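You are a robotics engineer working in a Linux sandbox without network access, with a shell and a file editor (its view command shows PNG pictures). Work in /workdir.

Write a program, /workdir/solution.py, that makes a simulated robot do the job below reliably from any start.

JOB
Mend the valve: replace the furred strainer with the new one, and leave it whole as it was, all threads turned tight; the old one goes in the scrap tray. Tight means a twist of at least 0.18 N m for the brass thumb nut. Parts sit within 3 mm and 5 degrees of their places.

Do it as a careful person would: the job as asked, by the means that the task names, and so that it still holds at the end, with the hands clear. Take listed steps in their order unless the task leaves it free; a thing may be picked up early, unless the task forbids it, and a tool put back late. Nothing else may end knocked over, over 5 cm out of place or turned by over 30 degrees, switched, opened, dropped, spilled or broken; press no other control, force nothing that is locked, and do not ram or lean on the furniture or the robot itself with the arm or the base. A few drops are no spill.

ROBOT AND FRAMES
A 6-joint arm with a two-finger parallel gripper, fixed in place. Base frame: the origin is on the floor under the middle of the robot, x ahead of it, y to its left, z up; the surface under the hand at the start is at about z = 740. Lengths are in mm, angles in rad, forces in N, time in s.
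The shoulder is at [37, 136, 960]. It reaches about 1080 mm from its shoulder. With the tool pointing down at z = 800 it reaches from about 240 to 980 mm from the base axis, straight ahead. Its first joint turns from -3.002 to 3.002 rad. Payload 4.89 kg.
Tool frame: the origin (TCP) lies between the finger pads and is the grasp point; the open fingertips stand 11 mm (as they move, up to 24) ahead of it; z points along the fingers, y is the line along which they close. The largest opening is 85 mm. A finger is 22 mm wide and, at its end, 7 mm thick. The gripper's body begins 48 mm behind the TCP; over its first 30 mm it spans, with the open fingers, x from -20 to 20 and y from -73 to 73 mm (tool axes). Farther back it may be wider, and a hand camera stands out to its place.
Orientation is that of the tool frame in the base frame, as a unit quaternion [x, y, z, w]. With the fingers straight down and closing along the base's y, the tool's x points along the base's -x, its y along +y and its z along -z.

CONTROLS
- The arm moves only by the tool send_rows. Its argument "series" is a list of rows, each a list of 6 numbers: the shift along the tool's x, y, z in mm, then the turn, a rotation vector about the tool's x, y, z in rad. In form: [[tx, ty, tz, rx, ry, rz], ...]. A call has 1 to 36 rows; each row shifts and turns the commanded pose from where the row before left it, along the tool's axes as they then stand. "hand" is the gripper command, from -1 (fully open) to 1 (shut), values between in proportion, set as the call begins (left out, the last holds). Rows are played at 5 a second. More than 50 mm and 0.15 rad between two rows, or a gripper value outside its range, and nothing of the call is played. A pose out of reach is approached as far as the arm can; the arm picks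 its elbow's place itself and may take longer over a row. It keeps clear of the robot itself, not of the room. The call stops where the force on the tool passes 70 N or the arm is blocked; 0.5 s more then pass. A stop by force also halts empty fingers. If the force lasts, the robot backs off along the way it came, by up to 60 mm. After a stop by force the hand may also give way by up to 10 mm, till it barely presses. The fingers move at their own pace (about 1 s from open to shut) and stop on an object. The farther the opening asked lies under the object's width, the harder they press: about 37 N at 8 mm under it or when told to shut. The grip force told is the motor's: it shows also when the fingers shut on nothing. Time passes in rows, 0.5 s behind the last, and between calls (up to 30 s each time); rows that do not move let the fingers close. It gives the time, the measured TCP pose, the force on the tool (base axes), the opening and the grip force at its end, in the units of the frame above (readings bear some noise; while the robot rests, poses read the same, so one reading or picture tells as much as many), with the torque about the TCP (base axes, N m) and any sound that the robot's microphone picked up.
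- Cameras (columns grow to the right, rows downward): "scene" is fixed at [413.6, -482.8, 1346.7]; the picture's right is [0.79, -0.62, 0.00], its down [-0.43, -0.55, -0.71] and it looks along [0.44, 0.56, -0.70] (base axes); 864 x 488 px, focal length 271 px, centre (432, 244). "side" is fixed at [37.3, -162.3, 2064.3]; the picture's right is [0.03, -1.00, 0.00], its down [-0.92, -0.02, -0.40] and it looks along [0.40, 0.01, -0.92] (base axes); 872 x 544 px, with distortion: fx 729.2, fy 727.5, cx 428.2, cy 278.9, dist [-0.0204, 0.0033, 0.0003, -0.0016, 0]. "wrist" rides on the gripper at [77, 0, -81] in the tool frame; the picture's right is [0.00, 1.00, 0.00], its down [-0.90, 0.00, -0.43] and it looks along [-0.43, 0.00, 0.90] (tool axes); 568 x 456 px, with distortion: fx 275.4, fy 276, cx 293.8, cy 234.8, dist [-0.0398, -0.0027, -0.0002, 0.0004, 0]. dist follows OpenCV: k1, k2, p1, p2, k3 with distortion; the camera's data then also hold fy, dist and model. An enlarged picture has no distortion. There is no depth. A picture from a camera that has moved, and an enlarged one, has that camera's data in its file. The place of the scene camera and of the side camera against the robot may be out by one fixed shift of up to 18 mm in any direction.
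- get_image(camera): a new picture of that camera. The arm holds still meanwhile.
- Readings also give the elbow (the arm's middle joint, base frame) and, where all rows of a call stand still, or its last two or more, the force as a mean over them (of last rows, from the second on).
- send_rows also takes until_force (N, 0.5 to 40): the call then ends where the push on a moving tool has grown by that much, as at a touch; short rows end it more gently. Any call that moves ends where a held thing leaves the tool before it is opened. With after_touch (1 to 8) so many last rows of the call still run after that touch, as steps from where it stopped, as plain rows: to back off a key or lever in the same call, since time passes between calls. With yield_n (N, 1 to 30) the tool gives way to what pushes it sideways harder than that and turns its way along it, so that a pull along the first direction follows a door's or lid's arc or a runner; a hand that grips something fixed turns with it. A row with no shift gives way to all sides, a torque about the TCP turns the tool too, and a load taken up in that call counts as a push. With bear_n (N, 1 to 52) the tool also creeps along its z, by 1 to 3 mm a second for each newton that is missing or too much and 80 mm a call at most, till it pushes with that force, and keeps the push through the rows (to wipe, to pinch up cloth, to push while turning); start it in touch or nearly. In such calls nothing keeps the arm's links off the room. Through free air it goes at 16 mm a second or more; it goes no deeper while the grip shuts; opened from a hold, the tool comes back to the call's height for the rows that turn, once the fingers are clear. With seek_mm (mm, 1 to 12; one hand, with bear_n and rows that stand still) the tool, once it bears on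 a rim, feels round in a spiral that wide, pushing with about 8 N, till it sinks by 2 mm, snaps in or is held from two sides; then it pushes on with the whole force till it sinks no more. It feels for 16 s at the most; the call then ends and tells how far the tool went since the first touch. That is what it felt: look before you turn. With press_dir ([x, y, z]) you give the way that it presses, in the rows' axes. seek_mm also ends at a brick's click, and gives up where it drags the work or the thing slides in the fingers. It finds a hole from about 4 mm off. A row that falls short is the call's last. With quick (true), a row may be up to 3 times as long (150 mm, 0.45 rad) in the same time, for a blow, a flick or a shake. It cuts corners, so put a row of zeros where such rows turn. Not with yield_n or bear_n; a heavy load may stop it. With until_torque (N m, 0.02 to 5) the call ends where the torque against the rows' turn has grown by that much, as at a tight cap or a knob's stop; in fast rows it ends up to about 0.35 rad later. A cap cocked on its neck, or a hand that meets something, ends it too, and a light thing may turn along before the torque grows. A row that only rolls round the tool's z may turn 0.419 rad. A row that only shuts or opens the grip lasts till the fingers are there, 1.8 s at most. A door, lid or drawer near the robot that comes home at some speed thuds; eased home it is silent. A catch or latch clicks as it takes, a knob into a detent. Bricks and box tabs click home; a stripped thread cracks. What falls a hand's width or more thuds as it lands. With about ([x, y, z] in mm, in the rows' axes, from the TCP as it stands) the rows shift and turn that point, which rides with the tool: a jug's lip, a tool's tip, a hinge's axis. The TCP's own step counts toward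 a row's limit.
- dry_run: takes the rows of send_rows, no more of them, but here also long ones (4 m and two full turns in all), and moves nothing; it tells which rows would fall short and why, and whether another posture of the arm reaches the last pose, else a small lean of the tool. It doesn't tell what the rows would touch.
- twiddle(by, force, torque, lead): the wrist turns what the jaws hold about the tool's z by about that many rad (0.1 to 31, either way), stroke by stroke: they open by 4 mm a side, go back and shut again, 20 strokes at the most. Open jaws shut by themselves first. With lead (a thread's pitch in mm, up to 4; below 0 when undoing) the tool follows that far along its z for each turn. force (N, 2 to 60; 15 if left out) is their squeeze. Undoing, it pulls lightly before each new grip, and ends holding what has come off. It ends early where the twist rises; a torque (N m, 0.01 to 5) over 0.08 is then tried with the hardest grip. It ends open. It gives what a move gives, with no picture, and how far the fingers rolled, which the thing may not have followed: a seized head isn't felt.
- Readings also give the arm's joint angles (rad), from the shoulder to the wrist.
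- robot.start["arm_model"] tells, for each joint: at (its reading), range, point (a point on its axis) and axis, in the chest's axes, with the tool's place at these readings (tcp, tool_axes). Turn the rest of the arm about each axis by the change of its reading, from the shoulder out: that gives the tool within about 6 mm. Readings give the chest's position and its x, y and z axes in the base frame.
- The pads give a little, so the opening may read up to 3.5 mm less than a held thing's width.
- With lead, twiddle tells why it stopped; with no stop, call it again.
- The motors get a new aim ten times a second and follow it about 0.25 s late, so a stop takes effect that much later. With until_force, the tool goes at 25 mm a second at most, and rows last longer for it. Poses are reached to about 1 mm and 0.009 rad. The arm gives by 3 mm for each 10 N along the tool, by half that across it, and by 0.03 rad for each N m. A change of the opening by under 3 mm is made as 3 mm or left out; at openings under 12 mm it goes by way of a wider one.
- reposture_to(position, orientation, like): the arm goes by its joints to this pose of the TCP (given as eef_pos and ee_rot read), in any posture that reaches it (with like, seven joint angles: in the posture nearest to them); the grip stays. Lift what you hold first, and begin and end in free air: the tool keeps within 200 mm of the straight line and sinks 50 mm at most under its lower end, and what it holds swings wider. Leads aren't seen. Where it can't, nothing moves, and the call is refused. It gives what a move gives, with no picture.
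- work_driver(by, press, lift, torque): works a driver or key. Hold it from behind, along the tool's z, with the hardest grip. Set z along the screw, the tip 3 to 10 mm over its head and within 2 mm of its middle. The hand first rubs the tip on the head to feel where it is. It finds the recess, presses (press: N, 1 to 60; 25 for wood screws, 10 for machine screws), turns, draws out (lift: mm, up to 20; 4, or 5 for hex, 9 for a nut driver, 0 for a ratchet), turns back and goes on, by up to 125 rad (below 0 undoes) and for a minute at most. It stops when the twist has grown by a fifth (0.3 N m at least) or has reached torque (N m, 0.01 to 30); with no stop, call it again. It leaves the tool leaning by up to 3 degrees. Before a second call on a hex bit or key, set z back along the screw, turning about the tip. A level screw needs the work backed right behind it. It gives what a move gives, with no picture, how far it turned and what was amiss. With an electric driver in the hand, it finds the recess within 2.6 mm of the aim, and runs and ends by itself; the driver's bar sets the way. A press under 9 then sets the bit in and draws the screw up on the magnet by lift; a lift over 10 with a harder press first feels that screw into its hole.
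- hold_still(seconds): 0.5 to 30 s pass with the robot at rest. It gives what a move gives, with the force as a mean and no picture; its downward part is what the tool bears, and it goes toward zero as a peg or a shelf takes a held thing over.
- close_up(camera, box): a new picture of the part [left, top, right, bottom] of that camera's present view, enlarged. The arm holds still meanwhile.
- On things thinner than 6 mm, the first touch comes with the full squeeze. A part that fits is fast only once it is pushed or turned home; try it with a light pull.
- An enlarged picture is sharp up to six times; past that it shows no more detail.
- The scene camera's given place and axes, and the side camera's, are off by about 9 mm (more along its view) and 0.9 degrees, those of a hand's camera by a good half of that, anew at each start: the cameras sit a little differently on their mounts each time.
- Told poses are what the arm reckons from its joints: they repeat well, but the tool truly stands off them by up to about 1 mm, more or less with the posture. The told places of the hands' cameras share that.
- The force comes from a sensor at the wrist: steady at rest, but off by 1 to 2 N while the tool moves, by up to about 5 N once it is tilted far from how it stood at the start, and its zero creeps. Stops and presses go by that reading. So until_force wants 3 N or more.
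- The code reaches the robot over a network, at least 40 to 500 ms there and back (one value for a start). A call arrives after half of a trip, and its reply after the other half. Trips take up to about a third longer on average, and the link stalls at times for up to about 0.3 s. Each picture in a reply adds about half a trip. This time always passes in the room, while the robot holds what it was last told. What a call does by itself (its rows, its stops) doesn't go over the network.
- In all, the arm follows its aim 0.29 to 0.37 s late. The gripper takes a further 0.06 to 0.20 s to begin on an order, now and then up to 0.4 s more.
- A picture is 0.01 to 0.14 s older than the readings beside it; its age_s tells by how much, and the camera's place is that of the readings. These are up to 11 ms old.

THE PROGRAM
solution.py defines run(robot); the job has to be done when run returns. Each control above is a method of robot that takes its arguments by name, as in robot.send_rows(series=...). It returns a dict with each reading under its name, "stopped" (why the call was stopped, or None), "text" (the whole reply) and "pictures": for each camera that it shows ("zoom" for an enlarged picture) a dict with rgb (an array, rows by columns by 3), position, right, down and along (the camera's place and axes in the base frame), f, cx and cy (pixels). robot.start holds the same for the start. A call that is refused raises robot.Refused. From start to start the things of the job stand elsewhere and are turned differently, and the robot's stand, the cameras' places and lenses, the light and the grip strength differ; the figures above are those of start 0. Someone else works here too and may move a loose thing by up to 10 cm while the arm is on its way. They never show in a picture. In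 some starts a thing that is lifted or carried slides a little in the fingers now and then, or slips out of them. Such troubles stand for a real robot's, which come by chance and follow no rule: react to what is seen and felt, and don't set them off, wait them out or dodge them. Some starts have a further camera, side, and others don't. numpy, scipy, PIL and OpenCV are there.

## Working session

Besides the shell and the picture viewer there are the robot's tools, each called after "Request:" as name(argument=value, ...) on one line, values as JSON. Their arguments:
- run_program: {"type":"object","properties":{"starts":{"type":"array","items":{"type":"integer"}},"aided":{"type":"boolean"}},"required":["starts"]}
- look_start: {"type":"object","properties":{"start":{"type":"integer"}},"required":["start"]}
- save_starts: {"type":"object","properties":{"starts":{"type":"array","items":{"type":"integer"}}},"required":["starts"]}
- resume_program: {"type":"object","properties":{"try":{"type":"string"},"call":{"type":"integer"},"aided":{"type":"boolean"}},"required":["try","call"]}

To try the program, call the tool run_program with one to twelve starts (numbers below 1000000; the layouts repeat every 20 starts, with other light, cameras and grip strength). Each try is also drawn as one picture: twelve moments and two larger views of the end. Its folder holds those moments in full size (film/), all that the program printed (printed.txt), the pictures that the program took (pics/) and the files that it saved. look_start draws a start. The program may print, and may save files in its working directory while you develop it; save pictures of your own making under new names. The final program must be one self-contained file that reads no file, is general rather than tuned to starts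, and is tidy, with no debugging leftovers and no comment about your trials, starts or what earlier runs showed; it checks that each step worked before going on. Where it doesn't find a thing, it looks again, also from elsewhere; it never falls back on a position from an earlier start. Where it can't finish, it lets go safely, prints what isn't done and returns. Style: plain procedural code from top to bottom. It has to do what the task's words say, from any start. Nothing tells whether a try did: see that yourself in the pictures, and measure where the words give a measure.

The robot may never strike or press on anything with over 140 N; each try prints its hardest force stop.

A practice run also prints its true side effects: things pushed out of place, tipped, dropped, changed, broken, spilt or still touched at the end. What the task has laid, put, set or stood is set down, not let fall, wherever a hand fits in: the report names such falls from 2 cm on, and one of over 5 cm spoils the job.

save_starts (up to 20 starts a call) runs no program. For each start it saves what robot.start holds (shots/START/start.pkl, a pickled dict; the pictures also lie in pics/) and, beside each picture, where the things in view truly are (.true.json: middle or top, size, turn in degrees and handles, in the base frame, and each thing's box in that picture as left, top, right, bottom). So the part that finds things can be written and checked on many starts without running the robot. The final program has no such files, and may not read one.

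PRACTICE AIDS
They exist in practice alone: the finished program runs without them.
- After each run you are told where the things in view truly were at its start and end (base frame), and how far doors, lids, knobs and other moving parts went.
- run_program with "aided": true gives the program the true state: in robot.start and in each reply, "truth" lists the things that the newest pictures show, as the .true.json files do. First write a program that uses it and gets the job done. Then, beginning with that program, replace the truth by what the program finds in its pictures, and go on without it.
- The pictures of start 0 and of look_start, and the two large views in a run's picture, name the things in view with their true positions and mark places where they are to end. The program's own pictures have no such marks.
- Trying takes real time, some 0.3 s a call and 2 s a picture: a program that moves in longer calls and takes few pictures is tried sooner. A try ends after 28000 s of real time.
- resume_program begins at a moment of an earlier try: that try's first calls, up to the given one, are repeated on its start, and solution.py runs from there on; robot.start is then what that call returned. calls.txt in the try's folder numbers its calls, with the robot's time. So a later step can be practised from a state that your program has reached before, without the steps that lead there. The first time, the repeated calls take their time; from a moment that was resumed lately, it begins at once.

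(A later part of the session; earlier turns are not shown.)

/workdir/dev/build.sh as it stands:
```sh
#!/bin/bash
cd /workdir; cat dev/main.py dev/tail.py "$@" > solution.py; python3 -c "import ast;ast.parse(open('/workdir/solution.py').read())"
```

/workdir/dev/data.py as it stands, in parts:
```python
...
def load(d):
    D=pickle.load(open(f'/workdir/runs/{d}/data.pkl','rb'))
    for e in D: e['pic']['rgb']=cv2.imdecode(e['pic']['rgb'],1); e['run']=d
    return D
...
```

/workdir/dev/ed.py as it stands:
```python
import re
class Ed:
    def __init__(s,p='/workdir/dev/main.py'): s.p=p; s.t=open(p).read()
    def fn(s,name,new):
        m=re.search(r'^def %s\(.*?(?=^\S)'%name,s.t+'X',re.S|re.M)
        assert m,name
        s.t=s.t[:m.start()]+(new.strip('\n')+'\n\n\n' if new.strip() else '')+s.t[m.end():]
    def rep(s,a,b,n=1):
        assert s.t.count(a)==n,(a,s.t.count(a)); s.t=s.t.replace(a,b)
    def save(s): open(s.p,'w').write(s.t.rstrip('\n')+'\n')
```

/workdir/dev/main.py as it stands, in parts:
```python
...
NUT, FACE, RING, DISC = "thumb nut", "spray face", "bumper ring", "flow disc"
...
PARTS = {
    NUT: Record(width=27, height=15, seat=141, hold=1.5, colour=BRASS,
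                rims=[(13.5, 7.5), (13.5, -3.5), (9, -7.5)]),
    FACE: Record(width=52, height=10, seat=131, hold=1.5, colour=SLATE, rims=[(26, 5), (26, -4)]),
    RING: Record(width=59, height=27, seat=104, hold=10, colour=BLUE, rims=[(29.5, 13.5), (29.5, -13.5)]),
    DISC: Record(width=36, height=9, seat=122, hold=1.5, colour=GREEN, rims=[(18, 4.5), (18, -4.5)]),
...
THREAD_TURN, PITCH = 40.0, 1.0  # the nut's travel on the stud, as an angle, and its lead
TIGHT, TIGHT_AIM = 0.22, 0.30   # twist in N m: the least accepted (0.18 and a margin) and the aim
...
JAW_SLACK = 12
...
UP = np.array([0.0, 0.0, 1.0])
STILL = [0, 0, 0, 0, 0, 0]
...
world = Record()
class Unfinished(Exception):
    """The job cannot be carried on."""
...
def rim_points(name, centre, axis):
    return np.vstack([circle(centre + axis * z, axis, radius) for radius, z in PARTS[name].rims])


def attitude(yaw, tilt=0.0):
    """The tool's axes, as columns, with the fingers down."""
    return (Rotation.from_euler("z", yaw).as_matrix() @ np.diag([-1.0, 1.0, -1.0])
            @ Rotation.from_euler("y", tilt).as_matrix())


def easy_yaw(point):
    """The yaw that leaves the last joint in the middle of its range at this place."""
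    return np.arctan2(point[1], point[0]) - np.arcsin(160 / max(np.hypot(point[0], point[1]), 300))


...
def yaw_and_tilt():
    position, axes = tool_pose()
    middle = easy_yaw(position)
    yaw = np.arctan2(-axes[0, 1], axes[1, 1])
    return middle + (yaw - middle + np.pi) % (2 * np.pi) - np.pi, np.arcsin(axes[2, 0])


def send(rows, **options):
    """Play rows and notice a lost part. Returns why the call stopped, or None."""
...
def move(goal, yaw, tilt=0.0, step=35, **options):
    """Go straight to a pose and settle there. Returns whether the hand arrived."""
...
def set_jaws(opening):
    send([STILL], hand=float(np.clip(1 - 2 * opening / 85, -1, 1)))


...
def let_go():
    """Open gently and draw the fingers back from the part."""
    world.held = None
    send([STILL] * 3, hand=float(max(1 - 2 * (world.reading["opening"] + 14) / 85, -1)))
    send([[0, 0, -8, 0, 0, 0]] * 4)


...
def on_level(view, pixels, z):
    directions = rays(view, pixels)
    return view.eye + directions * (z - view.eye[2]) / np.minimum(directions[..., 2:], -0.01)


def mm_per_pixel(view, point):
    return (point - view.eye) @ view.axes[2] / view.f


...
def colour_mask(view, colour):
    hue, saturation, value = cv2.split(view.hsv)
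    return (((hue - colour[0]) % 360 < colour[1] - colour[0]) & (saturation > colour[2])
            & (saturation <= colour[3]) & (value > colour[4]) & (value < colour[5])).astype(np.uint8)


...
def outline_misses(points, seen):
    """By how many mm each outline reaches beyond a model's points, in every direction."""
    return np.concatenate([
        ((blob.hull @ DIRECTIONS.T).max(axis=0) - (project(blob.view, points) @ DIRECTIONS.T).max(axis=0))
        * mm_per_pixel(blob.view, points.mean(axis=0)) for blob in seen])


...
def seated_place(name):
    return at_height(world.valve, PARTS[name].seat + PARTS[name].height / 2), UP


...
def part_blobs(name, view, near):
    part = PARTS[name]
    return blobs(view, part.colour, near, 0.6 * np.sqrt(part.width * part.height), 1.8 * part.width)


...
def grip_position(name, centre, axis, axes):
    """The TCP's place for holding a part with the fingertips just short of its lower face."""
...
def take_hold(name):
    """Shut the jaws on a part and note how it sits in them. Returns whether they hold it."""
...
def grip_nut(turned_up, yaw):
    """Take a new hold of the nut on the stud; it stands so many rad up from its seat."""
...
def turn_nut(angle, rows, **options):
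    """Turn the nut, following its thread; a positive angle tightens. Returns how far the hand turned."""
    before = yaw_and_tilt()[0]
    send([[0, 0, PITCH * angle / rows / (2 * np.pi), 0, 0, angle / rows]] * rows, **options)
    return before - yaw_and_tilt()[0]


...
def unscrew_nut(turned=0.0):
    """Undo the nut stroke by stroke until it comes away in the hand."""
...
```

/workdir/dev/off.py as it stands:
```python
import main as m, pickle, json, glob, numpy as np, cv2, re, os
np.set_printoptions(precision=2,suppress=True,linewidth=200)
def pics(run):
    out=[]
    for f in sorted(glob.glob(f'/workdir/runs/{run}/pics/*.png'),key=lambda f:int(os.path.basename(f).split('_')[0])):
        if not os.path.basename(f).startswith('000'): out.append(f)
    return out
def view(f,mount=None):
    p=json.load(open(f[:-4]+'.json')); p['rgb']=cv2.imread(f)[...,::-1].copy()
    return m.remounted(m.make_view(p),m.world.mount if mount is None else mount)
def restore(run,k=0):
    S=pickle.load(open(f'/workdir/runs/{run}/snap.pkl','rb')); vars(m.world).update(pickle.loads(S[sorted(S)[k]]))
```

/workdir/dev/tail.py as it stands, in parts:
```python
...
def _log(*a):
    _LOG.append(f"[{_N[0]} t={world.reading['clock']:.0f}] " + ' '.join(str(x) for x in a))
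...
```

```bash
cd /workdir; cut -c1-190 runs/021_start0/log.txt | sed -n '12,$p' | grep -v "turn_nut -"
```

```text
[16 t=30] solve_mount [ 3.73 -1.58  0.2 ] [-0.03 -0.25 -0.18] [508.14 -90.13 881.97] 740.97 cpu=0.0
[19 t=39] feel_down 920.1 [-0.3, 0.2, 0.8] cpu=0.0
[21 t=43] solve_mount [ 3.73 -2.15  1.41] [-0.03 -0.25 -0.18] [508.14 -90.13 880.64] 739.64 cpu=0.0
[34 t=61] find_card 1092 [847.18 112.99 739.64] [ 835.77 -369.31 1009.64] cpu=0.6
[34 t=61] map_table 1990 cpu=0.0
[34 t=61] tray_outline [ 487.95 -363.24  759.64] [488.0, -362.0, 744.0] cpu=0.1
[34 t=61] part_candidates new strainer [[415.0, 70.0, 749.0]] cpu=0.0
[38 t=69] fit_part    new strainer [415.1   69.97 748.15] [0. 0. 1.] 0.2 cpu=0.0
[38 t=69] measure new strainer True [415.12  69.56 748.64] truth [416.0, 70.0, 749.0] tilt 0 cpu=0.1
[38 t=69] survey cpu=0.9
[89 t=171] nut_is_free False [0.6, 0.6, -0.6] [508.2, -89.1, 910.9] cpu=0.0
[97 t=187] nut_is_free False [-1.2, 0.8, 0.5] [508.3, -89.5, 911.1] cpu=0.0
[105 t=203] nut_is_free False [0.1, 0.4, 1.0] [508.4, -89.2, 911.7] cpu=0.0
[113 t=219] nut_is_free True [-0.2, -0.3, -0.7] [508.3, -89.9, 923.4] cpu=0.0
[118 t=231] feel_down 765.3 [0.1, 0.4, 1.6] cpu=0.0
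[120 t=235] set_down True [558.2  93.  797. ] cpu=0.0
[120 t=235] take_off thumb nut cpu=0.0
[120 t=235] plan_grip spray face 0.0 0.0 cpu=0.0
[128 t=249] pick spray face True [ 0.42  0.   17.96] 52.1 31.8 truth [509.0, -90.0, 876.0] tilt 0 cpu=0.0
[133 t=261] feel_down 762.0 [0.1, 0.1, 1.8] cpu=0.0
[135 t=264] set_down True [ 416.3 -230.1  794.3] cpu=0.0
[135 t=264] take_off spray face cpu=0.0
[135 t=264] plan_grip bumper ring 0.0 0.0 cpu=0.0
[143 t=279] pick bumper ring True [-0.6  -0.   15.26] 58.9 32.9 truth [509.0, -90.0, 858.0] tilt 0 cpu=0.0
[148 t=290] feel_down 768.5 [0.3, 0.7, 0.8] cpu=0.0
[150 t=294] set_down True [667.3 -14.2 800.3] cpu=0.0
[150 t=294] take_off bumper ring cpu=0.0
[150 t=294] plan_grip flow disc 0.0 0.0 cpu=0.0
[158 t=308] pick flow disc True [ 0.56  0.   19.26] 35.9 31.2  cpu=0.0
[163 t=320] feel_down 763.7 [0.1, 0.2, 0.9] cpu=0.0
[165 t=323] set_down True [ 547.8 -219.4  795.7] cpu=0.0
[165 t=323] take_off flow disc cpu=0.0
[168 t=328] tray_outline [ 488.14 -363.41  759.64] None cpu=0.0
[168 t=328] plan_grip furred strainer 0.0 0.0 cpu=0.0
[175 t=341] pick furred strainer True [ 0.25 -0.   19.16] 40.0 33.3 truth [509.0, -90.0, 853.0] tilt 0 cpu=0.0
[180 t=354] feel_down 772.1 [-0.4, 0.2, 0.9] cpu=0.0
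[182 t=358] set_down True [ 488.  -363.2  804.3] cpu=0.0
[188 t=368] fit_part    furred strainer [ 487.45 -362.88  752.82] [0. 0. 1.] 0.23 cpu=0.0
[188 t=368] measure furred strainer True [ 488.14 -363.41  752.73] truth [488.0, -363.0, 753.0] tilt 0 cpu=0.1
[191 t=375] tray_outline [ 487.66 -363.47  759.64] None cpu=0.0
[191 t=375] scrap furred strainer cpu=0.2
[196 t=385] fit_part    new strainer [415.12  69.72 747.72] [0. 0. 1.] 0.17 cpu=0.0
[196 t=385] fit_part    new strainer [558.45  92.55 747.61] [0. 0. 1.] 8.14 cpu=0.5
[196 t=385] measure new strainer True [415.1   69.97 748.15] truth [416.0, 70.0, 749.0] tilt 0 cpu=0.6
[197 t=385] plan_grip new strainer 0.0 0.0 cpu=0.4
[201 t=395] fit_pose    hover new strainer [0.49 0.05 0.  ] 0.11 truth [416.0, 70.0, 749.0] tilt 0 cpu=0.0
[205 t=402] pick new strainer True [ 0.13 -0.   18.07] 39.7 32.4 truth [416.0, 70.0, 749.0] tilt 0 cpu=0.4
[209 t=418] feel_down 869.9 [-0.1, -0.1, 0.7] cpu=0.0
[209 t=418] lower_onto_stud new strainer True [508.8 -89.9 869.9] -0.8 truth [510.0, -90.0, 853.0] tilt 0 cpu=0.0
[211 t=421] put_on new strainer cpu=1.0
[217 t=431] fit_part    flow disc [ 546.78 -219.32  744.13] [0. 0. 1.] 0.17 cpu=0.0
[217 t=431] measure flow disc True [ 548.14 -218.13  744.24] truth [548.0, -220.0, 744.0] tilt 0 cpu=0.1
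[218 t=431] plan_grip flow disc 0.0 0.0 cpu=0.5
[222 t=441] fit_pose    hover flow disc [ 0.41 -0.27  0.  ] 0.13 truth [548.0, -220.0, 744.0] tilt 0 cpu=0.0
[226 t=448] pick flow disc True [ 0.05 -0.   20.27] 35.9 30.9 truth [548.0, -220.0, 744.0] tilt 0 cpu=0.6
[230 t=461] feel_down 886.3 [0.0, -0.1, 1.2] cpu=0.0
[230 t=461] lower_onto_stud flow disc True [509.1 -89.8 886.3] -0.1 truth [510.0, -90.0, 867.0] tilt 0 cpu=0.0
[232 t=465] put_on flow disc cpu=0.7
[238 t=475] fit_part    bumper ring [667.29 -15.05 752.58] [0. 0. 1.] 0.16 cpu=0.0
[238 t=475] measure bumper ring True [668.14 -14.13 753.15] truth [668.0, -15.0, 754.0] tilt 0 cpu=0.1
[239 t=475] plan_grip bumper ring 0.0 0.0 cpu=0.5
[243 t=485] fit_pose    hover bumper ring [ 0.26 -0.11  0.  ] 0.08 truth [668.0, -15.0, 754.0] tilt 0 cpu=0.0
[247 t=492] pick bumper ring True [-0.32 -0.   16.52] 58.3 30.8 truth [668.0, -15.0, 754.0] tilt 0 cpu=0.6
[249 t=495]    !! send_rows {} stopped in row 9: the held thing left the tool; the commanded pose is now the measured one thud [534.1, -77.9, 949.8] [-0.7, 0.3, 0.3] 48.9
[249 t=498] lower_onto_stud bumper ring False [534.1 -77.9 949.8] None truth [673.0, -61.0, 755.0] tilt 2 cpu=0.0
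[254 t=506] measure bumper ring False [534.1  -77.9  749.64] truth [674.0, -58.0, 754.0] tilt 0 cpu=0.1
[258 t=515] fit_part    bumper ring [672.3  -57.6  752.52] [0. 0. 1.] 0.32 cpu=0.0
[262 t=523] fit_part    bumper ring [672.38 -57.92 752.59] [0. 0. 1.] 0.15 cpu=0.0
[262 t=523] measure bumper ring True [672.3  -57.6  752.52] truth [674.0, -58.0, 754.0] tilt 0 cpu=0.1
[262 t=523] measure bumper ring True [508.14 -90.13 857.14] truth [674.0, -58.0, 754.0] tilt 0 cpu=0.2
[263 t=523] plan_grip bumper ring 0.0 0.0 cpu=0.5
[267 t=530] fit_pose    hover bumper ring [0.58 0.2  0.  ] 0.07 truth [674.0, -58.0, 754.0] tilt 0 cpu=0.0
[271 t=537] pick bumper ring True [ 0.24 -0.   16.21] 58.1 30.3 truth [674.0, -58.0, 754.0] tilt 0 cpu=0.6
[275 t=552] feel_down 872.8 [-0.3, 0.0, 1.6] cpu=0.0
[275 t=552] lower_onto_stud bumper ring True [508.4 -90.8 872.8] -0.5 truth [509.0, -91.0, 858.0] tilt 0 cpu=0.0
[277 t=556] put_on bumper ring cpu=1.5
[283 t=566] fit_part    spray face [ 415.33 -229.98  745.46] [0. 0. 1.] 0.54 cpu=0.4
[283 t=566] measure spray face True [ 416.14 -230.13  743.7 ] truth [417.0, -231.0, 745.0] tilt 0 cpu=0.5
[284 t=566] plan_grip spray face 0.0 0.0 cpu=0.4
[288 t=575] fit_pose    hover spray face [-0.01  0.06  0.  ] 0.16 truth [417.0, -231.0, 745.0] tilt 0 cpu=0.0
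[292 t=583] pick spray face True [ 0.04  0.   17.54] 52.1 32.2 truth [416.0, -231.0, 745.0] tilt 0 cpu=0.5
[296 t=595] feel_down 894.1 [0.0, 0.1, 1.3] cpu=0.0
[296 t=595] lower_onto_stud spray face True [508.  -89.7 894.1] 0.9 truth [509.0, -91.0, 876.0] tilt 0 cpu=0.0
[298 t=599] put_on spray face cpu=1.0
[304 t=609] fit_part    thumb nut [558.48  92.62 746.78] [0. 0. 1.] 0.18 cpu=0.0
[304 t=609] measure thumb nut True [560.14  93.87 747.15] truth [560.0, 93.0, 747.0] tilt 0 cpu=0.1
[305 t=609] plan_grip thumb nut 0.0 0.0 cpu=0.3
[309 t=619] fit_pose    hover thumb nut [ 0.13 -0.06  0.  ] 0.16 truth [560.0, 93.0, 747.0] tilt 0 cpu=0.0
[313 t=627] pick thumb nut True [ 0.55  0.   18.02] 26.5 36.3 truth [560.0, 92.0, 748.0] tilt 0 cpu=0.4
[317 t=638] feel_down 912.2 [0.0, 0.4, 0.7] cpu=0.0
[317 t=638] lower_onto_stud thumb nut True [508.4 -89.5 912.2] -0.3 truth [509.0, -90.0, 895.0] tilt 0 cpu=0.0
[318 t=643] turn_nut 4.0 [-0.02, -0.06, 0.04] [-0.4, 0.1, -2.7] [508.2, -89.7, 911.4] False cpu=0.0
[319 t=645] nut_is_free False [-1.5, 0.5, -0.4] [508.2, -89.7, 911.4] cpu=0.0
[326 t=661] turn_nut 3.6 [0.07, -0.14, 0.02] [1.2, 6.6, 0.5] [508.9, -88.6, 911.8] False cpu=0.0
[333 t=677] turn_nut 3.6 [-0.02, 0.04, 0.03] [2.8, 2.4, 0.8] [508.4, -89.4, 910.7] False cpu=0.0
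[340 t=693] turn_nut 3.6 [-0.03, 0.01, 0.04] [2.1, 2.4, 0.9] [508.5, -89.2, 910.3] False cpu=0.0
[347 t=709] turn_nut 3.6 [0.0, -0.02, 0.03] [3.0, 2.8, 0.8] [508.5, -89.8, 909.1] False cpu=0.0
[354 t=726] turn_nut 3.6 [0.01, 0.0, 0.02] [2.7, 2.3, 0.2] [508.3, -89.5, 909.0] False cpu=0.0
[361 t=743] turn_nut 3.59 [0.05, -0.17, 0.04] [1.4, 3.4, 0.7] [508.8, -89.1, 908.3] False cpu=0.0
[368 t=759] turn_nut 3.6 [-0.14, -0.01, 0.02] [-0.8, 4.8, 0.8] [508.7, -89.4, 908.5] False cpu=0.0
[375 t=775] turn_nut 3.6 [0.07, -0.22, 0.02] [1.1, 6.2, 0.8] [508.9, -89.1, 907.2] False cpu=0.0
[382 t=791] turn_nut 3.6 [0.03, -0.05, 0.02] [-0.1, -0.2, 0.9] [508.4, -89.7, 906.4] False cpu=0.0
[389 t=805] turn_nut 1.24 [-0.03, 0.0, -0.11] [-0.9, 0.7, 1.0] [507.6, -89.7, 906.5] True cpu=0.0
[390 t=806] turn_nut 0.08 [-0.04, -0.01, 0.12] [-0.2, 0.5, 0.8] [507.6, -89.7, 906.4] False cpu=0.0
[391 t=807] turn_nut 0.09 [0.01, -0.03, 0.12] [-0.3, 0.3, 0.5] [507.6, -89.6, 906.4] False cpu=0.0
[392 t=808] turn_nut 0.09 [0.04, -0.11, 0.17] [-0.5, 0.6, 0.6] [507.6, -89.5, 906.4] False cpu=0.0
[393 t=810] turn_nut 0.09 [0.1, -0.06, 0.12] [-0.5, 0.0, 0.6] [507.6, -89.5, 906.4] False cpu=0.0
[394 t=811] turn_nut 0.09 [-0.06, 0.02, 0.18] [0.3, 0.8, 1.3] [507.6, -89.4, 906.4] False cpu=0.0
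[395 t=812] turn_nut 0.09 [0.01, 0.05, 0.19] [0.3, 0.0, 0.7] [507.6, -89.4, 906.4] False cpu=0.0
[396 t=813] turn_nut 0.09 [-0.02, -0.06, 0.19] [-0.2, 0.4, 0.7] [507.7, -89.3, 906.3] False cpu=0.0
[397 t=815] turn_nut 0.09 [-0.01, -0.06, 0.18] [-0.3, 0.1, 0.3] [507.7, -89.2, 906.3] False cpu=0.0
[398 t=816] turn_nut 0.09 [-0.04, -0.01, 0.23] [-0.1, 0.3, -0.4] [507.7, -89.2, 906.3] False cpu=0.0
[399 t=817] turn_nut 0.09 [-0.03, -0.07, 0.21] [1.4, 3.2, 0.3] [507.6, -89.3, 906.3] False cpu=0.0
[400 t=818] turn_nut 0.1 [0.03, 0.08, 0.16] [2.8, 3.1, 0.7] [507.7, -89.2, 905.9] False cpu=0.0
[401 t=819] turn_nut 0.09 [-0.07, 0.0, 0.04] [0.7, 4.9, 0.7] [507.8, -89.1, 905.8] False cpu=0.0
[408 t=830] turn_nut 0.01 [0.01, -0.06, -0.2] [-0.4, 0.2, 1.0] [508.2, -90.1, 906.4] True cpu=0.0
[409 t=832] turn_nut 0.08 [0.02, -0.08, 0.1] [-0.7, -0.1, 0.6] [508.2, -90.2, 906.1] False cpu=0.0
[416 t=841] turn_nut 0.02 [0.06, -0.13, -0.19] [-0.7, -0.4, 1.2] [508.2, -90.1, 906.4] True cpu=0.0
[417 t=843] turn_nut 0.07 [-0.04, 0.02, 0.08] [0.4, -0.4, -2.5] [508.2, -90.1, 906.2] False cpu=0.0
[424 t=854] turn_nut 0.13 [0.02, -0.03, -0.18] [-0.1, 0.0, 0.2] [508.4, -89.9, 906.0] True cpu=0.0
[425 t=855] turn_nut 0.07 [-0.02, 0.0, 0.21] [-0.2, 0.1, 1.6] [508.4, -89.9, 906.0] False cpu=0.0
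[426 t=856] turn_nut 0.09 [-0.05, -0.1, 0.22] [-0.7, 0.3, 0.9] [508.3, -89.9, 906.0] False cpu=0.0
[427 t=858] turn_nut 0.09 [-0.04, 0.0, 0.25] [-0.1, 0.2, 1.1] [508.3, -89.8, 906.0] False cpu=0.0
[428 t=859] turn_nut 0.09 [-0.02, -0.11, 0.25] [-0.9, 0.0, 1.2] [508.3, -89.8, 906.0] False cpu=0.0
[429 t=860] turn_nut 0.09 [-0.07, -0.02, 0.28] [-0.1, 0.4, 0.8] [508.4, -89.7, 906.0] False cpu=0.0
[430 t=861] turn_nut 0.09 [-0.01, 0.1, 0.3] [0.8, -0.1, 1.1] [508.4, -89.7, 905.9] False cpu=0.0
[432 t=864] tighten_nut (np.float64(39.53159366336905), 0.31) cpu=0.2
[438 t=876] fit_part    thumb nut [508.2  -90.39 887.67] [0. 0. 1.] 0.31 cpu=0.0
[438 t=876] measure thumb nut True [508.14 -90.13 888.31] truth [509.0, -90.0, 889.0] tilt 0 cpu=0.1
[438 t=876] screw_on_nut cpu=0.7
```

```bash
cd /workdir/dev; cat > mkres.py <<'E'
import sys,pickle,base64,zlib
# mkres.py run key bodyfile : solution.py that restores the snapshot and runs body(robot)
run,key,body=sys.argv[1:4]
S=pickle.load(open(f'/workdir/runs/{run}/snap.pkl','rb')); k=max(x for x in S if x<=int(key)); print('snapshots',sorted(S),'using',k)
w=pickle.loads(S[k]); c=w['camera']; c.hsv=None; c.grey=(c.grey*0).astype('uint8')
blob=base64.b64encode(zlib.compress(pickle.dumps(w))).decode()
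open('/workdir/solution.py','w').write(open('/workdir/dev/main.py').read()+open('/workdir/dev/tail.py').read()+open(body).read()+f'''
def _run(robot):
    import base64,zlib
    vars(world).update(_pk.loads(zlib.decompress(base64.b64decode("{blob}"))),robot=robot,reading=robot.start)
    body(robot)
''')
E
cat > b1.py <<'E'
def body(robot):
    def rep(tag):
        r=world.reading; o=_T.get('brass thumb nut',{})
        _log(tag,'hand',round(np.degrees(yaw_and_tilt()[0]),1),'nut',o.get('yaw'),o.get('centre'),'T',r['wrist_torque'],'F',r['ft_force'],r['eef_pos'],r['opening'],r['finger_force'],r['stopped'] and r['stopped'][:40])
    yaw=easy_yaw(world.valve)+2
    grip_nut(2,yaw); rep('grip')
    for i in range(22):
        send([[0,0,0,0,0,0.15]]); rep('step')
    grip_nut(0,yaw); rep('grip')
    for i in range(14):
        send([[0,0,0,0,0,0.1]]+[STILL]*3); rep('step+still')
    grip_nut(0,yaw-2); rep('grip')
    for i in range(16):
        send([[0,0,0,0,0,-0.15]]); rep('undo')
E
python3 mkres.py 021_start0 382 b1.py; sed -n 380,384p ../runs/021_start0/calls.txt
```

```text
snapshots [38, 120, 135, 150, 165, 191, 211, 232, 277, 298, 438] using 298
380 784.4 s send_rows
381 785.5 s send_rows
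382 791.3 s send_rows
383 792.9 s send_rows
384 794.2 s send_rows
```

Request:
resume_program(try="021_start0", call=382, aided=true)

```text
start 0: the program ran to its end; ended at 898 s after 70 calls; force stops 0; side effects: valve nut is still touched; picture: runs/022_start0/film.png
truly, at the start (base frame, mm): new strainer middle [416.0, 70.0, 749.0], turned 71.0 degrees; blue bumper ring middle [509.0, -90.0, 858.0], turned -90.0 degrees; spray face middle [509.0, -90.0, 876.0], turned -90.0 degrees; brass thumb nut middle [509.0, -90.0, 889.0], turned -90.0 degrees; scrap tray top [488.0, -362.0, 744.0], turned -65.0 degrees
truly, at the end (base frame, mm): new strainer middle [509.0, -91.0, 853.0], turned 55.0 degrees; blue bumper ring middle [509.0, -91.0, 858.0], turned -110.0 degrees; spray face middle [509.0, -91.0, 876.0], turned -92.0 degrees; brass thumb nut middle [509.0, -90.0, 889.0], turned 91.0 degrees; furred strainer middle [488.0, -363.0, 753.0], turned -114.0 degrees; scrap tray top [488.0, -362.0, 744.0], turned -65.0 degrees; scrap tray middle [488.0, -362.0, 752.0], turned -65.0 degrees; leaflet middle [864.0, -134.0, 873.0], turned -110.0 degrees
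```

```bash
cd /workdir; cut -c1-190 $(ls -d runs/* | tail -1)/log.txt
```

```text
[6 t=802] grip hand 86.4 nut 114.0 [509.0, -90.0, 889.0] T [-0.06, -0.03, 0.0] F [0.2, 0.6, 1.3] [508.3, -89.6, 906.7] 26.7 33.5 None
[7 t=803] step hand 78.1 nut 106.0 [509.0, -90.0, 889.0] T [0.02, -0.02, 0.02] F [-0.1, -0.1, 0.4] [508.3, -89.6, 906.6] 26.7 33.5 None
[8 t=804] step hand 69.3 nut 97.0 [509.0, -90.0, 889.0] T [0.02, -0.01, 0.03] F [0.0, 0.0, 1.0] [508.3, -89.5, 906.6] 26.7 33.2 None
[9 t=805] step hand 60.7 nut 88.0 [509.0, -90.0, 889.0] T [-0.02, 0.03, 0.04] F [0.2, 0.3, 0.4] [508.3, -89.5, 906.6] 26.7 33.3 None
[10 t=806] step hand 52.1 nut 80.0 [509.0, -90.0, 889.0] T [-0.01, -0.06, 0.03] F [-0.4, 0.3, 0.8] [508.3, -89.5, 906.6] 26.7 33.8 None
[11 t=807] step hand 43.9 nut 71.0 [509.0, -90.0, 889.0] T [0.0, -0.03, 0.05] F [-0.2, 0.0, 0.6] [508.3, -89.5, 906.5] 26.7 33.7 None
[12 t=808] step hand 35.1 nut 63.0 [509.0, -90.0, 889.0] T [-0.09, -0.01, 0.09] F [-0.1, 0.8, 0.8] [508.3, -89.5, 906.5] 26.7 33.5 None
[13 t=810] step hand 26.6 nut 54.0 [509.0, -90.0, 889.0] T [0.07, -0.03, 0.09] F [-0.1, -0.4, -0.1] [508.3, -89.5, 906.5] 26.7 33.8 None
[14 t=811] step hand 17.9 nut 46.0 [509.0, -90.0, 889.0] T [-0.09, 0.02, 0.11] F [-2.4, 2.5, 1.6] [508.3, -89.5, 906.5] 26.7 33.4 None
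[15 t=812] step hand 9.3 nut 37.0 [509.0, -90.0, 889.0] T [0.02, 0.04, 0.13] F [-2.3, 1.7, 1.4] [508.3, -89.5, 906.4] 26.7 33.6 None
[16 t=813] step hand 0.8 nut 29.0 [509.0, -90.0, 889.0] T [0.01, -0.06, 0.15] F [-3.3, 1.8, 1.7] [508.3, -89.4, 906.4] 26.7 32.9 None
[17 t=814] step hand -7.6 nut 20.0 [509.0, -90.0, 889.0] T [0.07, -0.03, 0.17] F [-3.1, 1.5, 1.3] [508.3, -89.4, 906.3] 26.7 33.5 None
[18 t=816] step hand -16.3 nut 12.0 [509.0, -90.0, 889.0] T [0.05, -0.03, 0.22] F [-1.3, 4.1, 0.7] [508.2, -89.4, 906.3] 26.7 33.7 None
[19 t=817] step hand -25.0 nut 3.0 [509.0, -90.0, 889.0] T [-0.06, -0.05, 0.22] F [-1.3, 4.3, 0.8] [508.2, -89.4, 906.3] 26.7 33.3 None
[20 t=818] step hand -33.1 nut -4.0 [509.0, -90.0, 889.0] T [0.01, 0.12, 0.21] F [0.1, 3.7, 1.3] [508.4, -89.5, 906.1] 26.7 33.6 None
[21 t=819] step hand -42.1 nut -4.0 [509.0, -90.0, 889.0] T [-0.01, -0.02, 0.1] F [1.4, 3.2, 0.6] [508.2, -89.4, 905.8] 26.5 32.2 None
[22 t=820] step hand -50.6 nut -5.0 [509.0, -90.0, 889.0] T [-0.01, 0.07, 0.22] F [3.0, 1.8, 0.1] [508.5, -89.7, 905.9] 25.9 31.4 None
[23 t=822] step hand -59.1 nut -13.0 [509.0, -90.0, 889.0] T [-0.03, 0.01, 0.25] F [3.0, 3.0, 0.4] [508.5, -89.6, 906.0] 25.9 31.1 None
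[24 t=823] step hand -67.6 nut -21.0 [509.0, -90.0, 889.0] T [0.08, -0.02, 0.32] F [2.3, 1.6, 1.0] [508.5, -89.7, 906.0] 25.9 31.3 None
[25 t=824] step hand -76.0 nut -28.0 [509.0, -90.0, 889.0] T [0.01, 0.03, 0.33] F [2.8, 2.0, 0.8] [508.5, -89.8, 906.0] 26.5 31.4 None
[26 t=826] step hand -84.8 nut -36.0 [509.0, -90.0, 889.0] T [0.03, 0.07, 0.16] F [-0.3, 0.5, 0.6] [508.5, -89.7, 905.9] 26.5 31.5 None
[27 t=828] step hand -93.4 nut -41.0 [509.0, -90.0, 888.0] T [-0.05, -0.08, 0.17] F [0.0, 4.2, -3.3] [508.5, -89.6, 905.9] 26.7 32.7 None
[28 t=829] step hand -102.2 nut -41.0 [509.0, -90.0, 888.0] T [-0.03, 0.07, 0.2] F [0.2, 0.1, -3.8] [508.1, -90.4, 905.8] 26.7 33.7 None
[34 t=841] grip hand 86.5 nut -41.0 [509.0, -90.0, 888.0] T [-0.05, 0.09, 0.02] F [-0.9, 0.3, 1.2] [508.3, -90.5, 906.1] 26.7 32.9 None
[35 t=843] step+still hand 81.1 nut -41.0 [509.0, -90.0, 888.0] T [0.01, -0.06, 0.18] F [0.2, -0.6, 0.6] [508.2, -90.5, 905.7] 26.7 32.5 None
[36 t=845] step+still hand 75.3 nut -41.0 [509.0, -90.0, 888.0] T [0.09, -0.07, 0.11] F [0.0, -0.9, 0.5] [508.2, -90.5, 905.5] 26.7 33.1 None
[37 t=848] step+still hand 69.6 nut -42.0 [509.0, -90.0, 888.0] T [0.04, -0.14, 0.01] F [-0.3, -0.3, 1.3] [508.1, -90.4, 905.5] 26.5 31.2 None
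[38 t=849] step+still hand 64.0 nut -42.0 [509.0, -90.0, 888.0] T [0.01, 0.04, 0.13] F [-0.5, 0.4, 0.9] [508.1, -90.3, 905.7] 25.9 30.8 None
[39 t=851] step+still hand 58.2 nut -42.0 [509.0, -90.0, 888.0] T [0.11, 0.15, 0.27] F [-3.5, 1.3, 0.7] [508.1, -90.2, 905.7] 26.5 31.9 None
[40 t=853] step+still hand 52.5 nut -43.0 [509.0, -90.0, 888.0] T [-0.04, 0.0, 0.2] F [-3.1, 2.2, 0.7] [508.0, -90.1, 905.7] 26.7 32.1 None
[41 t=855] step+still hand 46.7 nut -43.0 [509.0, -90.0, 888.0] T [-0.04, -0.11, 0.16] F [-3.6, 2.0, 0.9] [508.0, -90.1, 905.6] 26.7 33.1 None
[42 t=856] step+still hand 40.9 nut -43.0 [509.0, -90.0, 888.0] T [0.0, 0.0, 0.11] F [-2.9, 2.1, 0.5] [508.0, -90.0, 905.6] 26.7 32.3 None
[43 t=858] step+still hand 35.2 nut -43.0 [509.0, -90.0, 888.0] T [-0.08, 0.05, 0.06] F [-2.3, 2.7, -0.4] [508.3, -89.8, 905.7] 26.5 31.5 None
[44 t=860] step+still hand 29.7 nut -44.0 [509.0, -90.0, 888.0] T [0.24, -0.02, 0.23] F [-4.1, 2.1, 0.9] [508.2, -89.9, 905.8] 25.9 31.2 None
[45 t=862] step+still hand 24.0 nut -44.0 [509.0, -90.0, 888.0] T [-0.09, 0.09, 0.28] F [-4.4, 3.6, 0.9] [507.9, -89.9, 905.6] 26.5 32.4 None
[46 t=864] step+still hand 18.2 nut -45.0 [509.0, -90.0, 888.0] T [-0.08, 0.14, 0.18] F [-1.7, 3.0, 0.9] [508.4, -89.6, 905.5] 26.7 32.7 None
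[47 t=865] step+still hand 12.5 nut -45.0 [509.0, -90.0, 888.0] T [-0.06, 0.0, 0.16] F [-3.1, 5.2, 0.6] [508.2, -89.7, 905.5] 26.7 32.2 None
[48 t=867] step+still hand 6.5 nut -45.0 [509.0, -90.0, 888.0] T [-0.12, 0.0, 0.06] F [-3.4, 4.2, 0.4] [508.3, -89.6, 905.5] 26.5 32.0 None
[54 t=878] grip hand -28.1 nut -45.0 [509.0, -90.0, 888.0] T [0.06, -0.09, -0.03] F [-0.3, 5.1, 1.5] [507.9, -89.6, 906.4] 26.5 35.9 None
[55 t=880] undo hand -20.3 nut -38.0 [509.0, -90.0, 889.0] T [0.15, -0.09, -0.34] F [2.4, 3.2, 0.8] [508.1, -89.7, 906.4] 26.5 36.4 None
[56 t=881] undo hand -11.6 nut -30.0 [509.0, -90.0, 889.0] T [0.02, -0.09, -0.28] F [1.8, 4.0, 1.1] [508.0, -89.8, 906.4] 26.5 36.6 None
[57 t=882] undo hand -2.9 nut -21.0 [509.0, -90.0, 889.0] T [-0.06, 0.02, -0.24] F [2.2, 3.9, 1.6] [508.0, -89.9, 906.4] 26.5 36.6 None
[58 t=883] undo hand 6.0 nut -12.0 [509.0, -90.0, 889.0] T [-0.02, 0.04, -0.24] F [2.9, 3.6, 1.1] [508.1, -89.9, 906.4] 26.5 36.9 None
[59 t=884] undo hand 14.4 nut -4.0 [509.0, -90.0, 889.0] T [0.09, -0.04, -0.19] F [2.4, 3.5, 0.9] [508.0, -89.9, 906.4] 26.5 36.9 None
[60 t=886] undo hand 23.0 nut 5.0 [509.0, -90.0, 889.0] T [0.0, -0.15, -0.18] F [1.5, 3.4, 0.8] [508.0, -90.0, 906.4] 26.5 36.3 None
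[61 t=887] undo hand 31.8 nut 14.0 [509.0, -90.0, 889.0] T [-0.05, 0.03, -0.17] F [2.8, 3.3, 0.9] [508.1, -90.0, 906.4] 26.5 36.8 None
[62 t=888] undo hand 40.6 nut 22.0 [509.0, -90.0, 889.0] T [-0.04, -0.06, -0.15] F [2.5, 3.2, 0.3] [508.1, -90.0, 906.5] 26.5 36.6 None
[63 t=889] undo hand 49.2 nut 31.0 [509.0, -90.0, 889.0] T [-0.05, 0.02, 0.0] F [-0.1, 1.0, 1.6] [508.1, -90.0, 906.5] 26.5 36.6 None
[64 t=890] undo hand 57.5 nut 39.0 [509.0, -90.0, 889.0] T [0.01, -0.01, -0.11] F [0.2, -0.1, 0.7] [508.3, -90.2, 906.6] 26.5 36.6 None
[65 t=892] undo hand 66.1 nut 48.0 [509.0, -90.0, 889.0] T [-0.01, 0.01, -0.09] F [0.2, 0.3, 1.0] [508.3, -90.2, 906.6] 26.5 36.8 None
[66 t=893] undo hand 74.8 nut 57.0 [509.0, -90.0, 889.0] T [0.07, 0.05, -0.05] F [0.5, -0.7, 0.5] [508.4, -90.2, 906.6] 26.5 36.6 None
[67 t=894] undo hand 83.7 nut 66.0 [509.0, -90.0, 889.0] T [0.08, 0.06, -0.08] F [2.8, 1.7, 0.6] [508.4, -90.2, 906.6] 26.5 36.1 None
[68 t=895] undo hand 92.1 nut 74.0 [509.0, -90.0, 889.0] T [-0.06, 0.08, -0.05] F [2.8, 3.0, 0.2] [508.4, -90.2, 906.6] 26.5 36.2 None
[69 t=896] undo hand 100.6 nut 83.0 [509.0, -90.0, 889.0] T [0.0, -0.04, -0.03] F [2.4, 2.8, 0.7] [508.5, -90.2, 906.6] 26.5 36.2 None
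[70 t=898] undo hand 109.3 nut 91.0 [509.0, -90.0, 889.0] T [0.01, -0.04, -0.03] F [2.2, 2.7, 0.6] [508.5, -90.2, 906.7] 26.5 36.6 None
```

```bash
cd /workdir/dev; python3 - <<'E'
from ed import Ed
e=Ed()
e.rep("TIGHT, TIGHT_AIM = 0.22, 0.30 ","TIGHT, TIGHT_AIM = 0.21, 0.28 ")
e.fn('grip_nut','''
def grip_nut(turned_up, yaw):
    """Take a new hold of the nut, so many rad up from its seat. Returns the twist that the free wrist read."""
    world.held = None
    world.places[NUT] = (seated_place(NUT)[0] + UP * PITCH * np.clip(turned_up, 0, THREAD_TURN) / (2 * np.pi), UP)
    position = grip_position(NUT, *world.places[NUT], attitude(yaw))
    set_jaws(PARTS[NUT].width + JAW_SLACK)
    move(position + 5 * UP, yaw_and_tilt()[0])
    roll = yaw_and_tilt()[0] - yaw
    count = int(abs(roll) / 0.4) + 1
    send([[0, 0, 0, 0, 0, roll / count]] * count + [STILL])
    zero = world.reading["wrist_torque"][2] / 2
    move(position, yaw, step=3)
    zero += world.reading["wrist_torque"][2] / 2
    if not take_hold(NUT):
        raise Unfinished("the nut could not be gripped on the valve")
    return zero
''')
e.rep("""        if not grip_nut(min(turned, THREAD_TURN), yaw):
            raise Unfinished("the nut could not be gripped on the valve")
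""","        grip_nut(turned, yaw)\n")
e.fn('tighten_nut','''
def final_twist(zero):
    """Tighten in small steps, until the aim is felt or the pads slip. Returns the twist that two readings bear out."""
    twists = [0.0, 0.0]
    for _ in range(26):
        turn_nut(0.15, 1)
        twists.append(world.reading["wrist_torque"][2] - zero)
        twist = sorted(twists)[-2]
        if twist >= TIGHT_AIM or (twist >= TIGHT and max(twists[-8:]) < twist):
            break
    return twist


def tighten_nut(turned):
    """Run the started nut down until it bears, then tighten it. Returns the twist reached, in N m."""
    yaw = easy_yaw(world.valve) + 2
    twist, bears = 0.0, False
    for _ in range(18):
        zero = grip_nut(THREAD_TURN - turned, yaw)
        if bears:
            twist = final_twist(zero)
            bears = twist > 0.1
            if twist >= TIGHT:
                break
        else:
            turned += turn_nut(4, 20, until_torque=0.12)
            bears = bool(world.reading["stopped"])
    let_go()
    return twist
''')
e.rep("""        turned, twist = tighten_nut(turned)
        if twist < TIGHT:
            raise""","""        if tighten_nut(turned) < TIGHT:
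            raise""")
e.rep("""        unscrew_nut(max(THREAD_TURN - turned, 0))
""","""        unscrew_nut((world.places[NUT][0][2] - seated_place(NUT)[0][2]) * 2 * np.pi / PITCH)
""")
e.save()
E
./build.sh; python3 - <<'E'
from off import *
restore('021_start0',8)
import matplotlib
F=pics('021_start0'); c=np.array([415.4,-230,744.6]); ims=[]
for f in F:
    v=view(f)
    if 'zoom' in f and np.linalg.norm(m.on_level(v,v.middle*0+[284,228],745)-c)<30:
        b=m.part_blobs(m.FACE,v,c)[0]
        print(f[-12:],m.outline_misses(m.rim_points(m.FACE,c,m.UP),[b]).round(1))
        u=b.pixel.astype(int); h=int(40/m.mm_per_pixel(v,c)); sl=np.s_[max(u[1]-h,0):u[1]+h,u[0]-h:u[0]+h]
        for im in (v.hsv[...,1]*1200,v.grey*200,m.colour_mask(v,m.SLATE)*255.): ims.append(cv2.resize(np.clip(im[sl],0,255).astype('uint8'),(300,300)))
cv2.imwrite('../v/a.jpg',np.vstack([np.hstack(ims[i:i+3]) for i in range(0,len(ims),3)]))
E
```

```text
Traceback (most recent call last):
  File "<stdin>", line 3, in <module>
ModuleNotFoundError: No module named 'matplotlib'
```

Request:
run_program(starts=[101,102,103,104,105,106], aided=true)

```text
start 101: the program ran to its end; ended at 696 s after 386 calls; force stops 0; side effects: none; picture: runs/023_start101/film.png
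truly, at the start (base frame, mm): new strainer middle [456.0, 163.0, 749.0], turned -52.0 degrees; blue bumper ring middle [559.0, 110.0, 858.0], turned -90.0 degrees; spray face middle [559.0, 110.0, 876.0], turned -90.0 degrees; brass thumb nut middle [559.0, 110.0, 889.0], turned -90.0 degrees; scrap tray top [694.0, -103.0, 744.0], turned -125.0 degrees
truly, at the end (base frame, mm): new strainer middle [559.0, 111.0, 853.0], turned -63.0 degrees; blue bumper ring middle [557.0, 111.0, 858.0], turned -90.0 degrees; spray face middle [559.0, 111.0, 876.0], turned -92.0 degrees; brass thumb nut middle [559.0, 110.0, 889.0], turned -35.0 degrees; furred strainer middle [694.0, -103.0, 753.0], turned -106.0 degrees; scrap tray top [694.0, -103.0, 744.0], turned -125.0 degrees; scrap tray middle [694.0, -103.0, 752.0], turned -125.0 degrees
The valve is mended and its nut is tight; the furred strainer is in the scrap tray.

start 102: the program ran to its end; ended at 690 s after 390 calls; force stops 0; side effects: none; picture: runs/023_start102/film.png
truly, at the start (base frame, mm): new strainer middle [854.0, 79.0, 749.0], turned -37.0 degrees; blue bumper ring middle [709.0, 60.0, 858.0], turned -90.0 degrees; spray face middle [709.0, 60.0, 876.0], turned -90.0 degrees; brass thumb nut middle [709.0, 60.0, 889.0], turned -90.0 degrees; scrap tray top [617.0, -201.0, 744.0], turned -74.0 degrees
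truly, at the end (base frame, mm): new strainer middle [709.0, 60.0, 853.0], turned -22.0 degrees; blue bumper ring middle [709.0, 60.0, 858.0], turned -72.0 degrees; spray face middle [709.0, 60.0, 876.0], turned -91.0 degrees; brass thumb nut middle [709.0, 60.0, 889.0], turned -36.0 degrees; furred strainer middle [618.0, -204.0, 753.0], turned -108.0 degrees; scrap tray top [617.0, -201.0, 744.0], turned -74.0 degrees; leaflet middle [1024.0, 151.0, 873.0], turned -89.0 degrees; scrap tray middle [617.0, -201.0, 752.0], turned -74.0 degrees
The valve is mended and its nut is tight; the furred strainer is in the scrap tray.

start 103: the program ran to its end; ended at 951 s after 483 calls; force stops 0; side effects: none; picture: runs/023_start103/film.png
truly, at the start (base frame, mm): new strainer middle [537.0, -734.0, 749.0], turned 3.0 degrees; blue bumper ring middle [560.0, -659.0, 858.0], turned -180.0 degrees; spray face middle [560.0, -659.0, 876.0], turned -180.0 degrees; brass thumb nut middle [560.0, -659.0, 889.0], turned -180.0 degrees; scrap tray top [258.0, -696.0, 744.0], turned 162.0 degrees
truly, at the end (base frame, mm): new strainer middle [561.0, -659.0, 853.0], turned 17.0 degrees; blue bumper ring middle [561.0, -659.0, 858.0], turned 179.0 degrees; spray face middle [560.0, -658.0, 876.0], turned 179.0 degrees; brass thumb nut middle [560.0, -659.0, 889.0], turned 86.0 degrees; furred strainer middle [258.0, -697.0, 753.0], turned 158.0 degrees; scrap tray top [258.0, -696.0, 744.0], turned 162.0 degrees; leaflet middle [563.0, -875.0, 873.0], turned 180.0 degrees; scrap tray middle [258.0, -696.0, 752.0], turned 162.0 degrees
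The valve is mended and its nut is tight; the furred strainer is in the scrap tray.

start 104: the program ran to its end; ended at 576 s after 329 calls; force stops 0; side effects: valve nut on the floor; picture: runs/023_start104/film.png
truly, at the start (base frame, mm): new strainer middle [688.0, 110.0, 749.0], turned -171.0 degrees; blue bumper ring middle [659.0, -40.0, 858.0], turned -90.0 degrees; spray face middle [659.0, -40.0, 876.0], turned -90.0 degrees; brass thumb nut middle [659.0, -40.0, 889.0], turned -90.0 degrees; scrap tray top [685.0, -222.0, 744.0], turned -111.0 degrees
truly, at the end (base frame, mm): new strainer middle [659.0, -40.0, 853.0], turned 177.0 degrees; blue bumper ring middle [660.0, -40.0, 858.0], turned -78.0 degrees; spray face middle [659.0, -39.0, 876.0], turned -91.0 degrees; brass thumb nut middle [1041.0, 967.0, 14.0], turned 172.0 degrees; furred strainer middle [686.0, -223.0, 753.0], turned -105.0 degrees; scrap tray top [685.0, -222.0, 744.0], turned -111.0 degrees; scrap tray middle [685.0, -222.0, 752.0], turned -111.0 degrees; leaflet middle [914.0, -172.0, 873.0], turned -101.0 degrees
Stopped: the thumb nut was not found. Not done: tighten the thumb nut.

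start 105: the program ran to its end; ended at 702 s after 396 calls; force stops 0; side effects: none; picture: runs/023_start105/film.png
truly, at the start (base frame, mm): new strainer middle [568.0, 179.0, 749.0], turned 135.0 degrees; blue bumper ring middle [659.0, 10.0, 858.0], turned -90.0 degrees; spray face middle [659.0, 10.0, 876.0], turned -90.0 degrees; brass thumb nut middle [659.0, 10.0, 889.0], turned -90.0 degrees; scrap tray top [667.0, -193.0, 744.0], turned -61.0 degrees
truly, at the end (base frame, mm): new strainer middle [659.0, 10.0, 853.0], turned 121.0 degrees; blue bumper ring middle [659.0, 11.0, 858.0], turned -87.0 degrees; spray face middle [659.0, 10.0, 876.0], turned -90.0 degrees; brass thumb nut middle [659.0, 10.0, 889.0], turned -23.0 degrees; furred strainer middle [668.0, -193.0, 753.0], turned -105.0 degrees; scrap tray top [667.0, -193.0, 744.0], turned -61.0 degrees; scrap tray middle [667.0, -193.0, 752.0], turned -61.0 degrees; leaflet middle [953.0, 118.0, 873.0], turned -102.0 degrees
The valve is mended and its nut is tight; the furred strainer is in the scrap tray.

start 106: the program ran to its end; ended at 756 s after 418 calls; force stops 0; side effects: none; picture: runs/023_start106/film.png
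truly, at the start (base frame, mm): new strainer middle [627.0, -135.0, 749.0], turned 71.0 degrees; blue bumper ring middle [509.0, 10.0, 858.0], turned -90.0 degrees; spray face middle [509.0, 10.0, 876.0], turned -90.0 degrees; brass thumb nut middle [509.0, 10.0, 889.0], turned -90.0 degrees; scrap tray top [476.0, -264.0, 744.0], turned -103.0 degrees; leaflet middle [824.0, 10.0, 873.0], turned -98.0 degrees
truly, at the end (base frame, mm): new strainer middle [510.0, 10.0, 853.0], turned 81.0 degrees; blue bumper ring middle [509.0, 11.0, 858.0], turned -100.0 degrees; spray face middle [510.0, 10.0, 876.0], turned -65.0 degrees; brass thumb nut middle [509.0, 10.0, 889.0], turned -31.0 degrees; furred strainer middle [477.0, -266.0, 753.0], turned -120.0 degrees; scrap tray top [476.0, -264.0, 744.0], turned -103.0 degrees; leaflet middle [824.0, 10.0, 873.0], turned -98.0 degrees; scrap tray middle [476.0, -264.0, 752.0], turned -103.0 degrees
The valve is mended and its nut is tight; the furred strainer is in the scrap tray.
```

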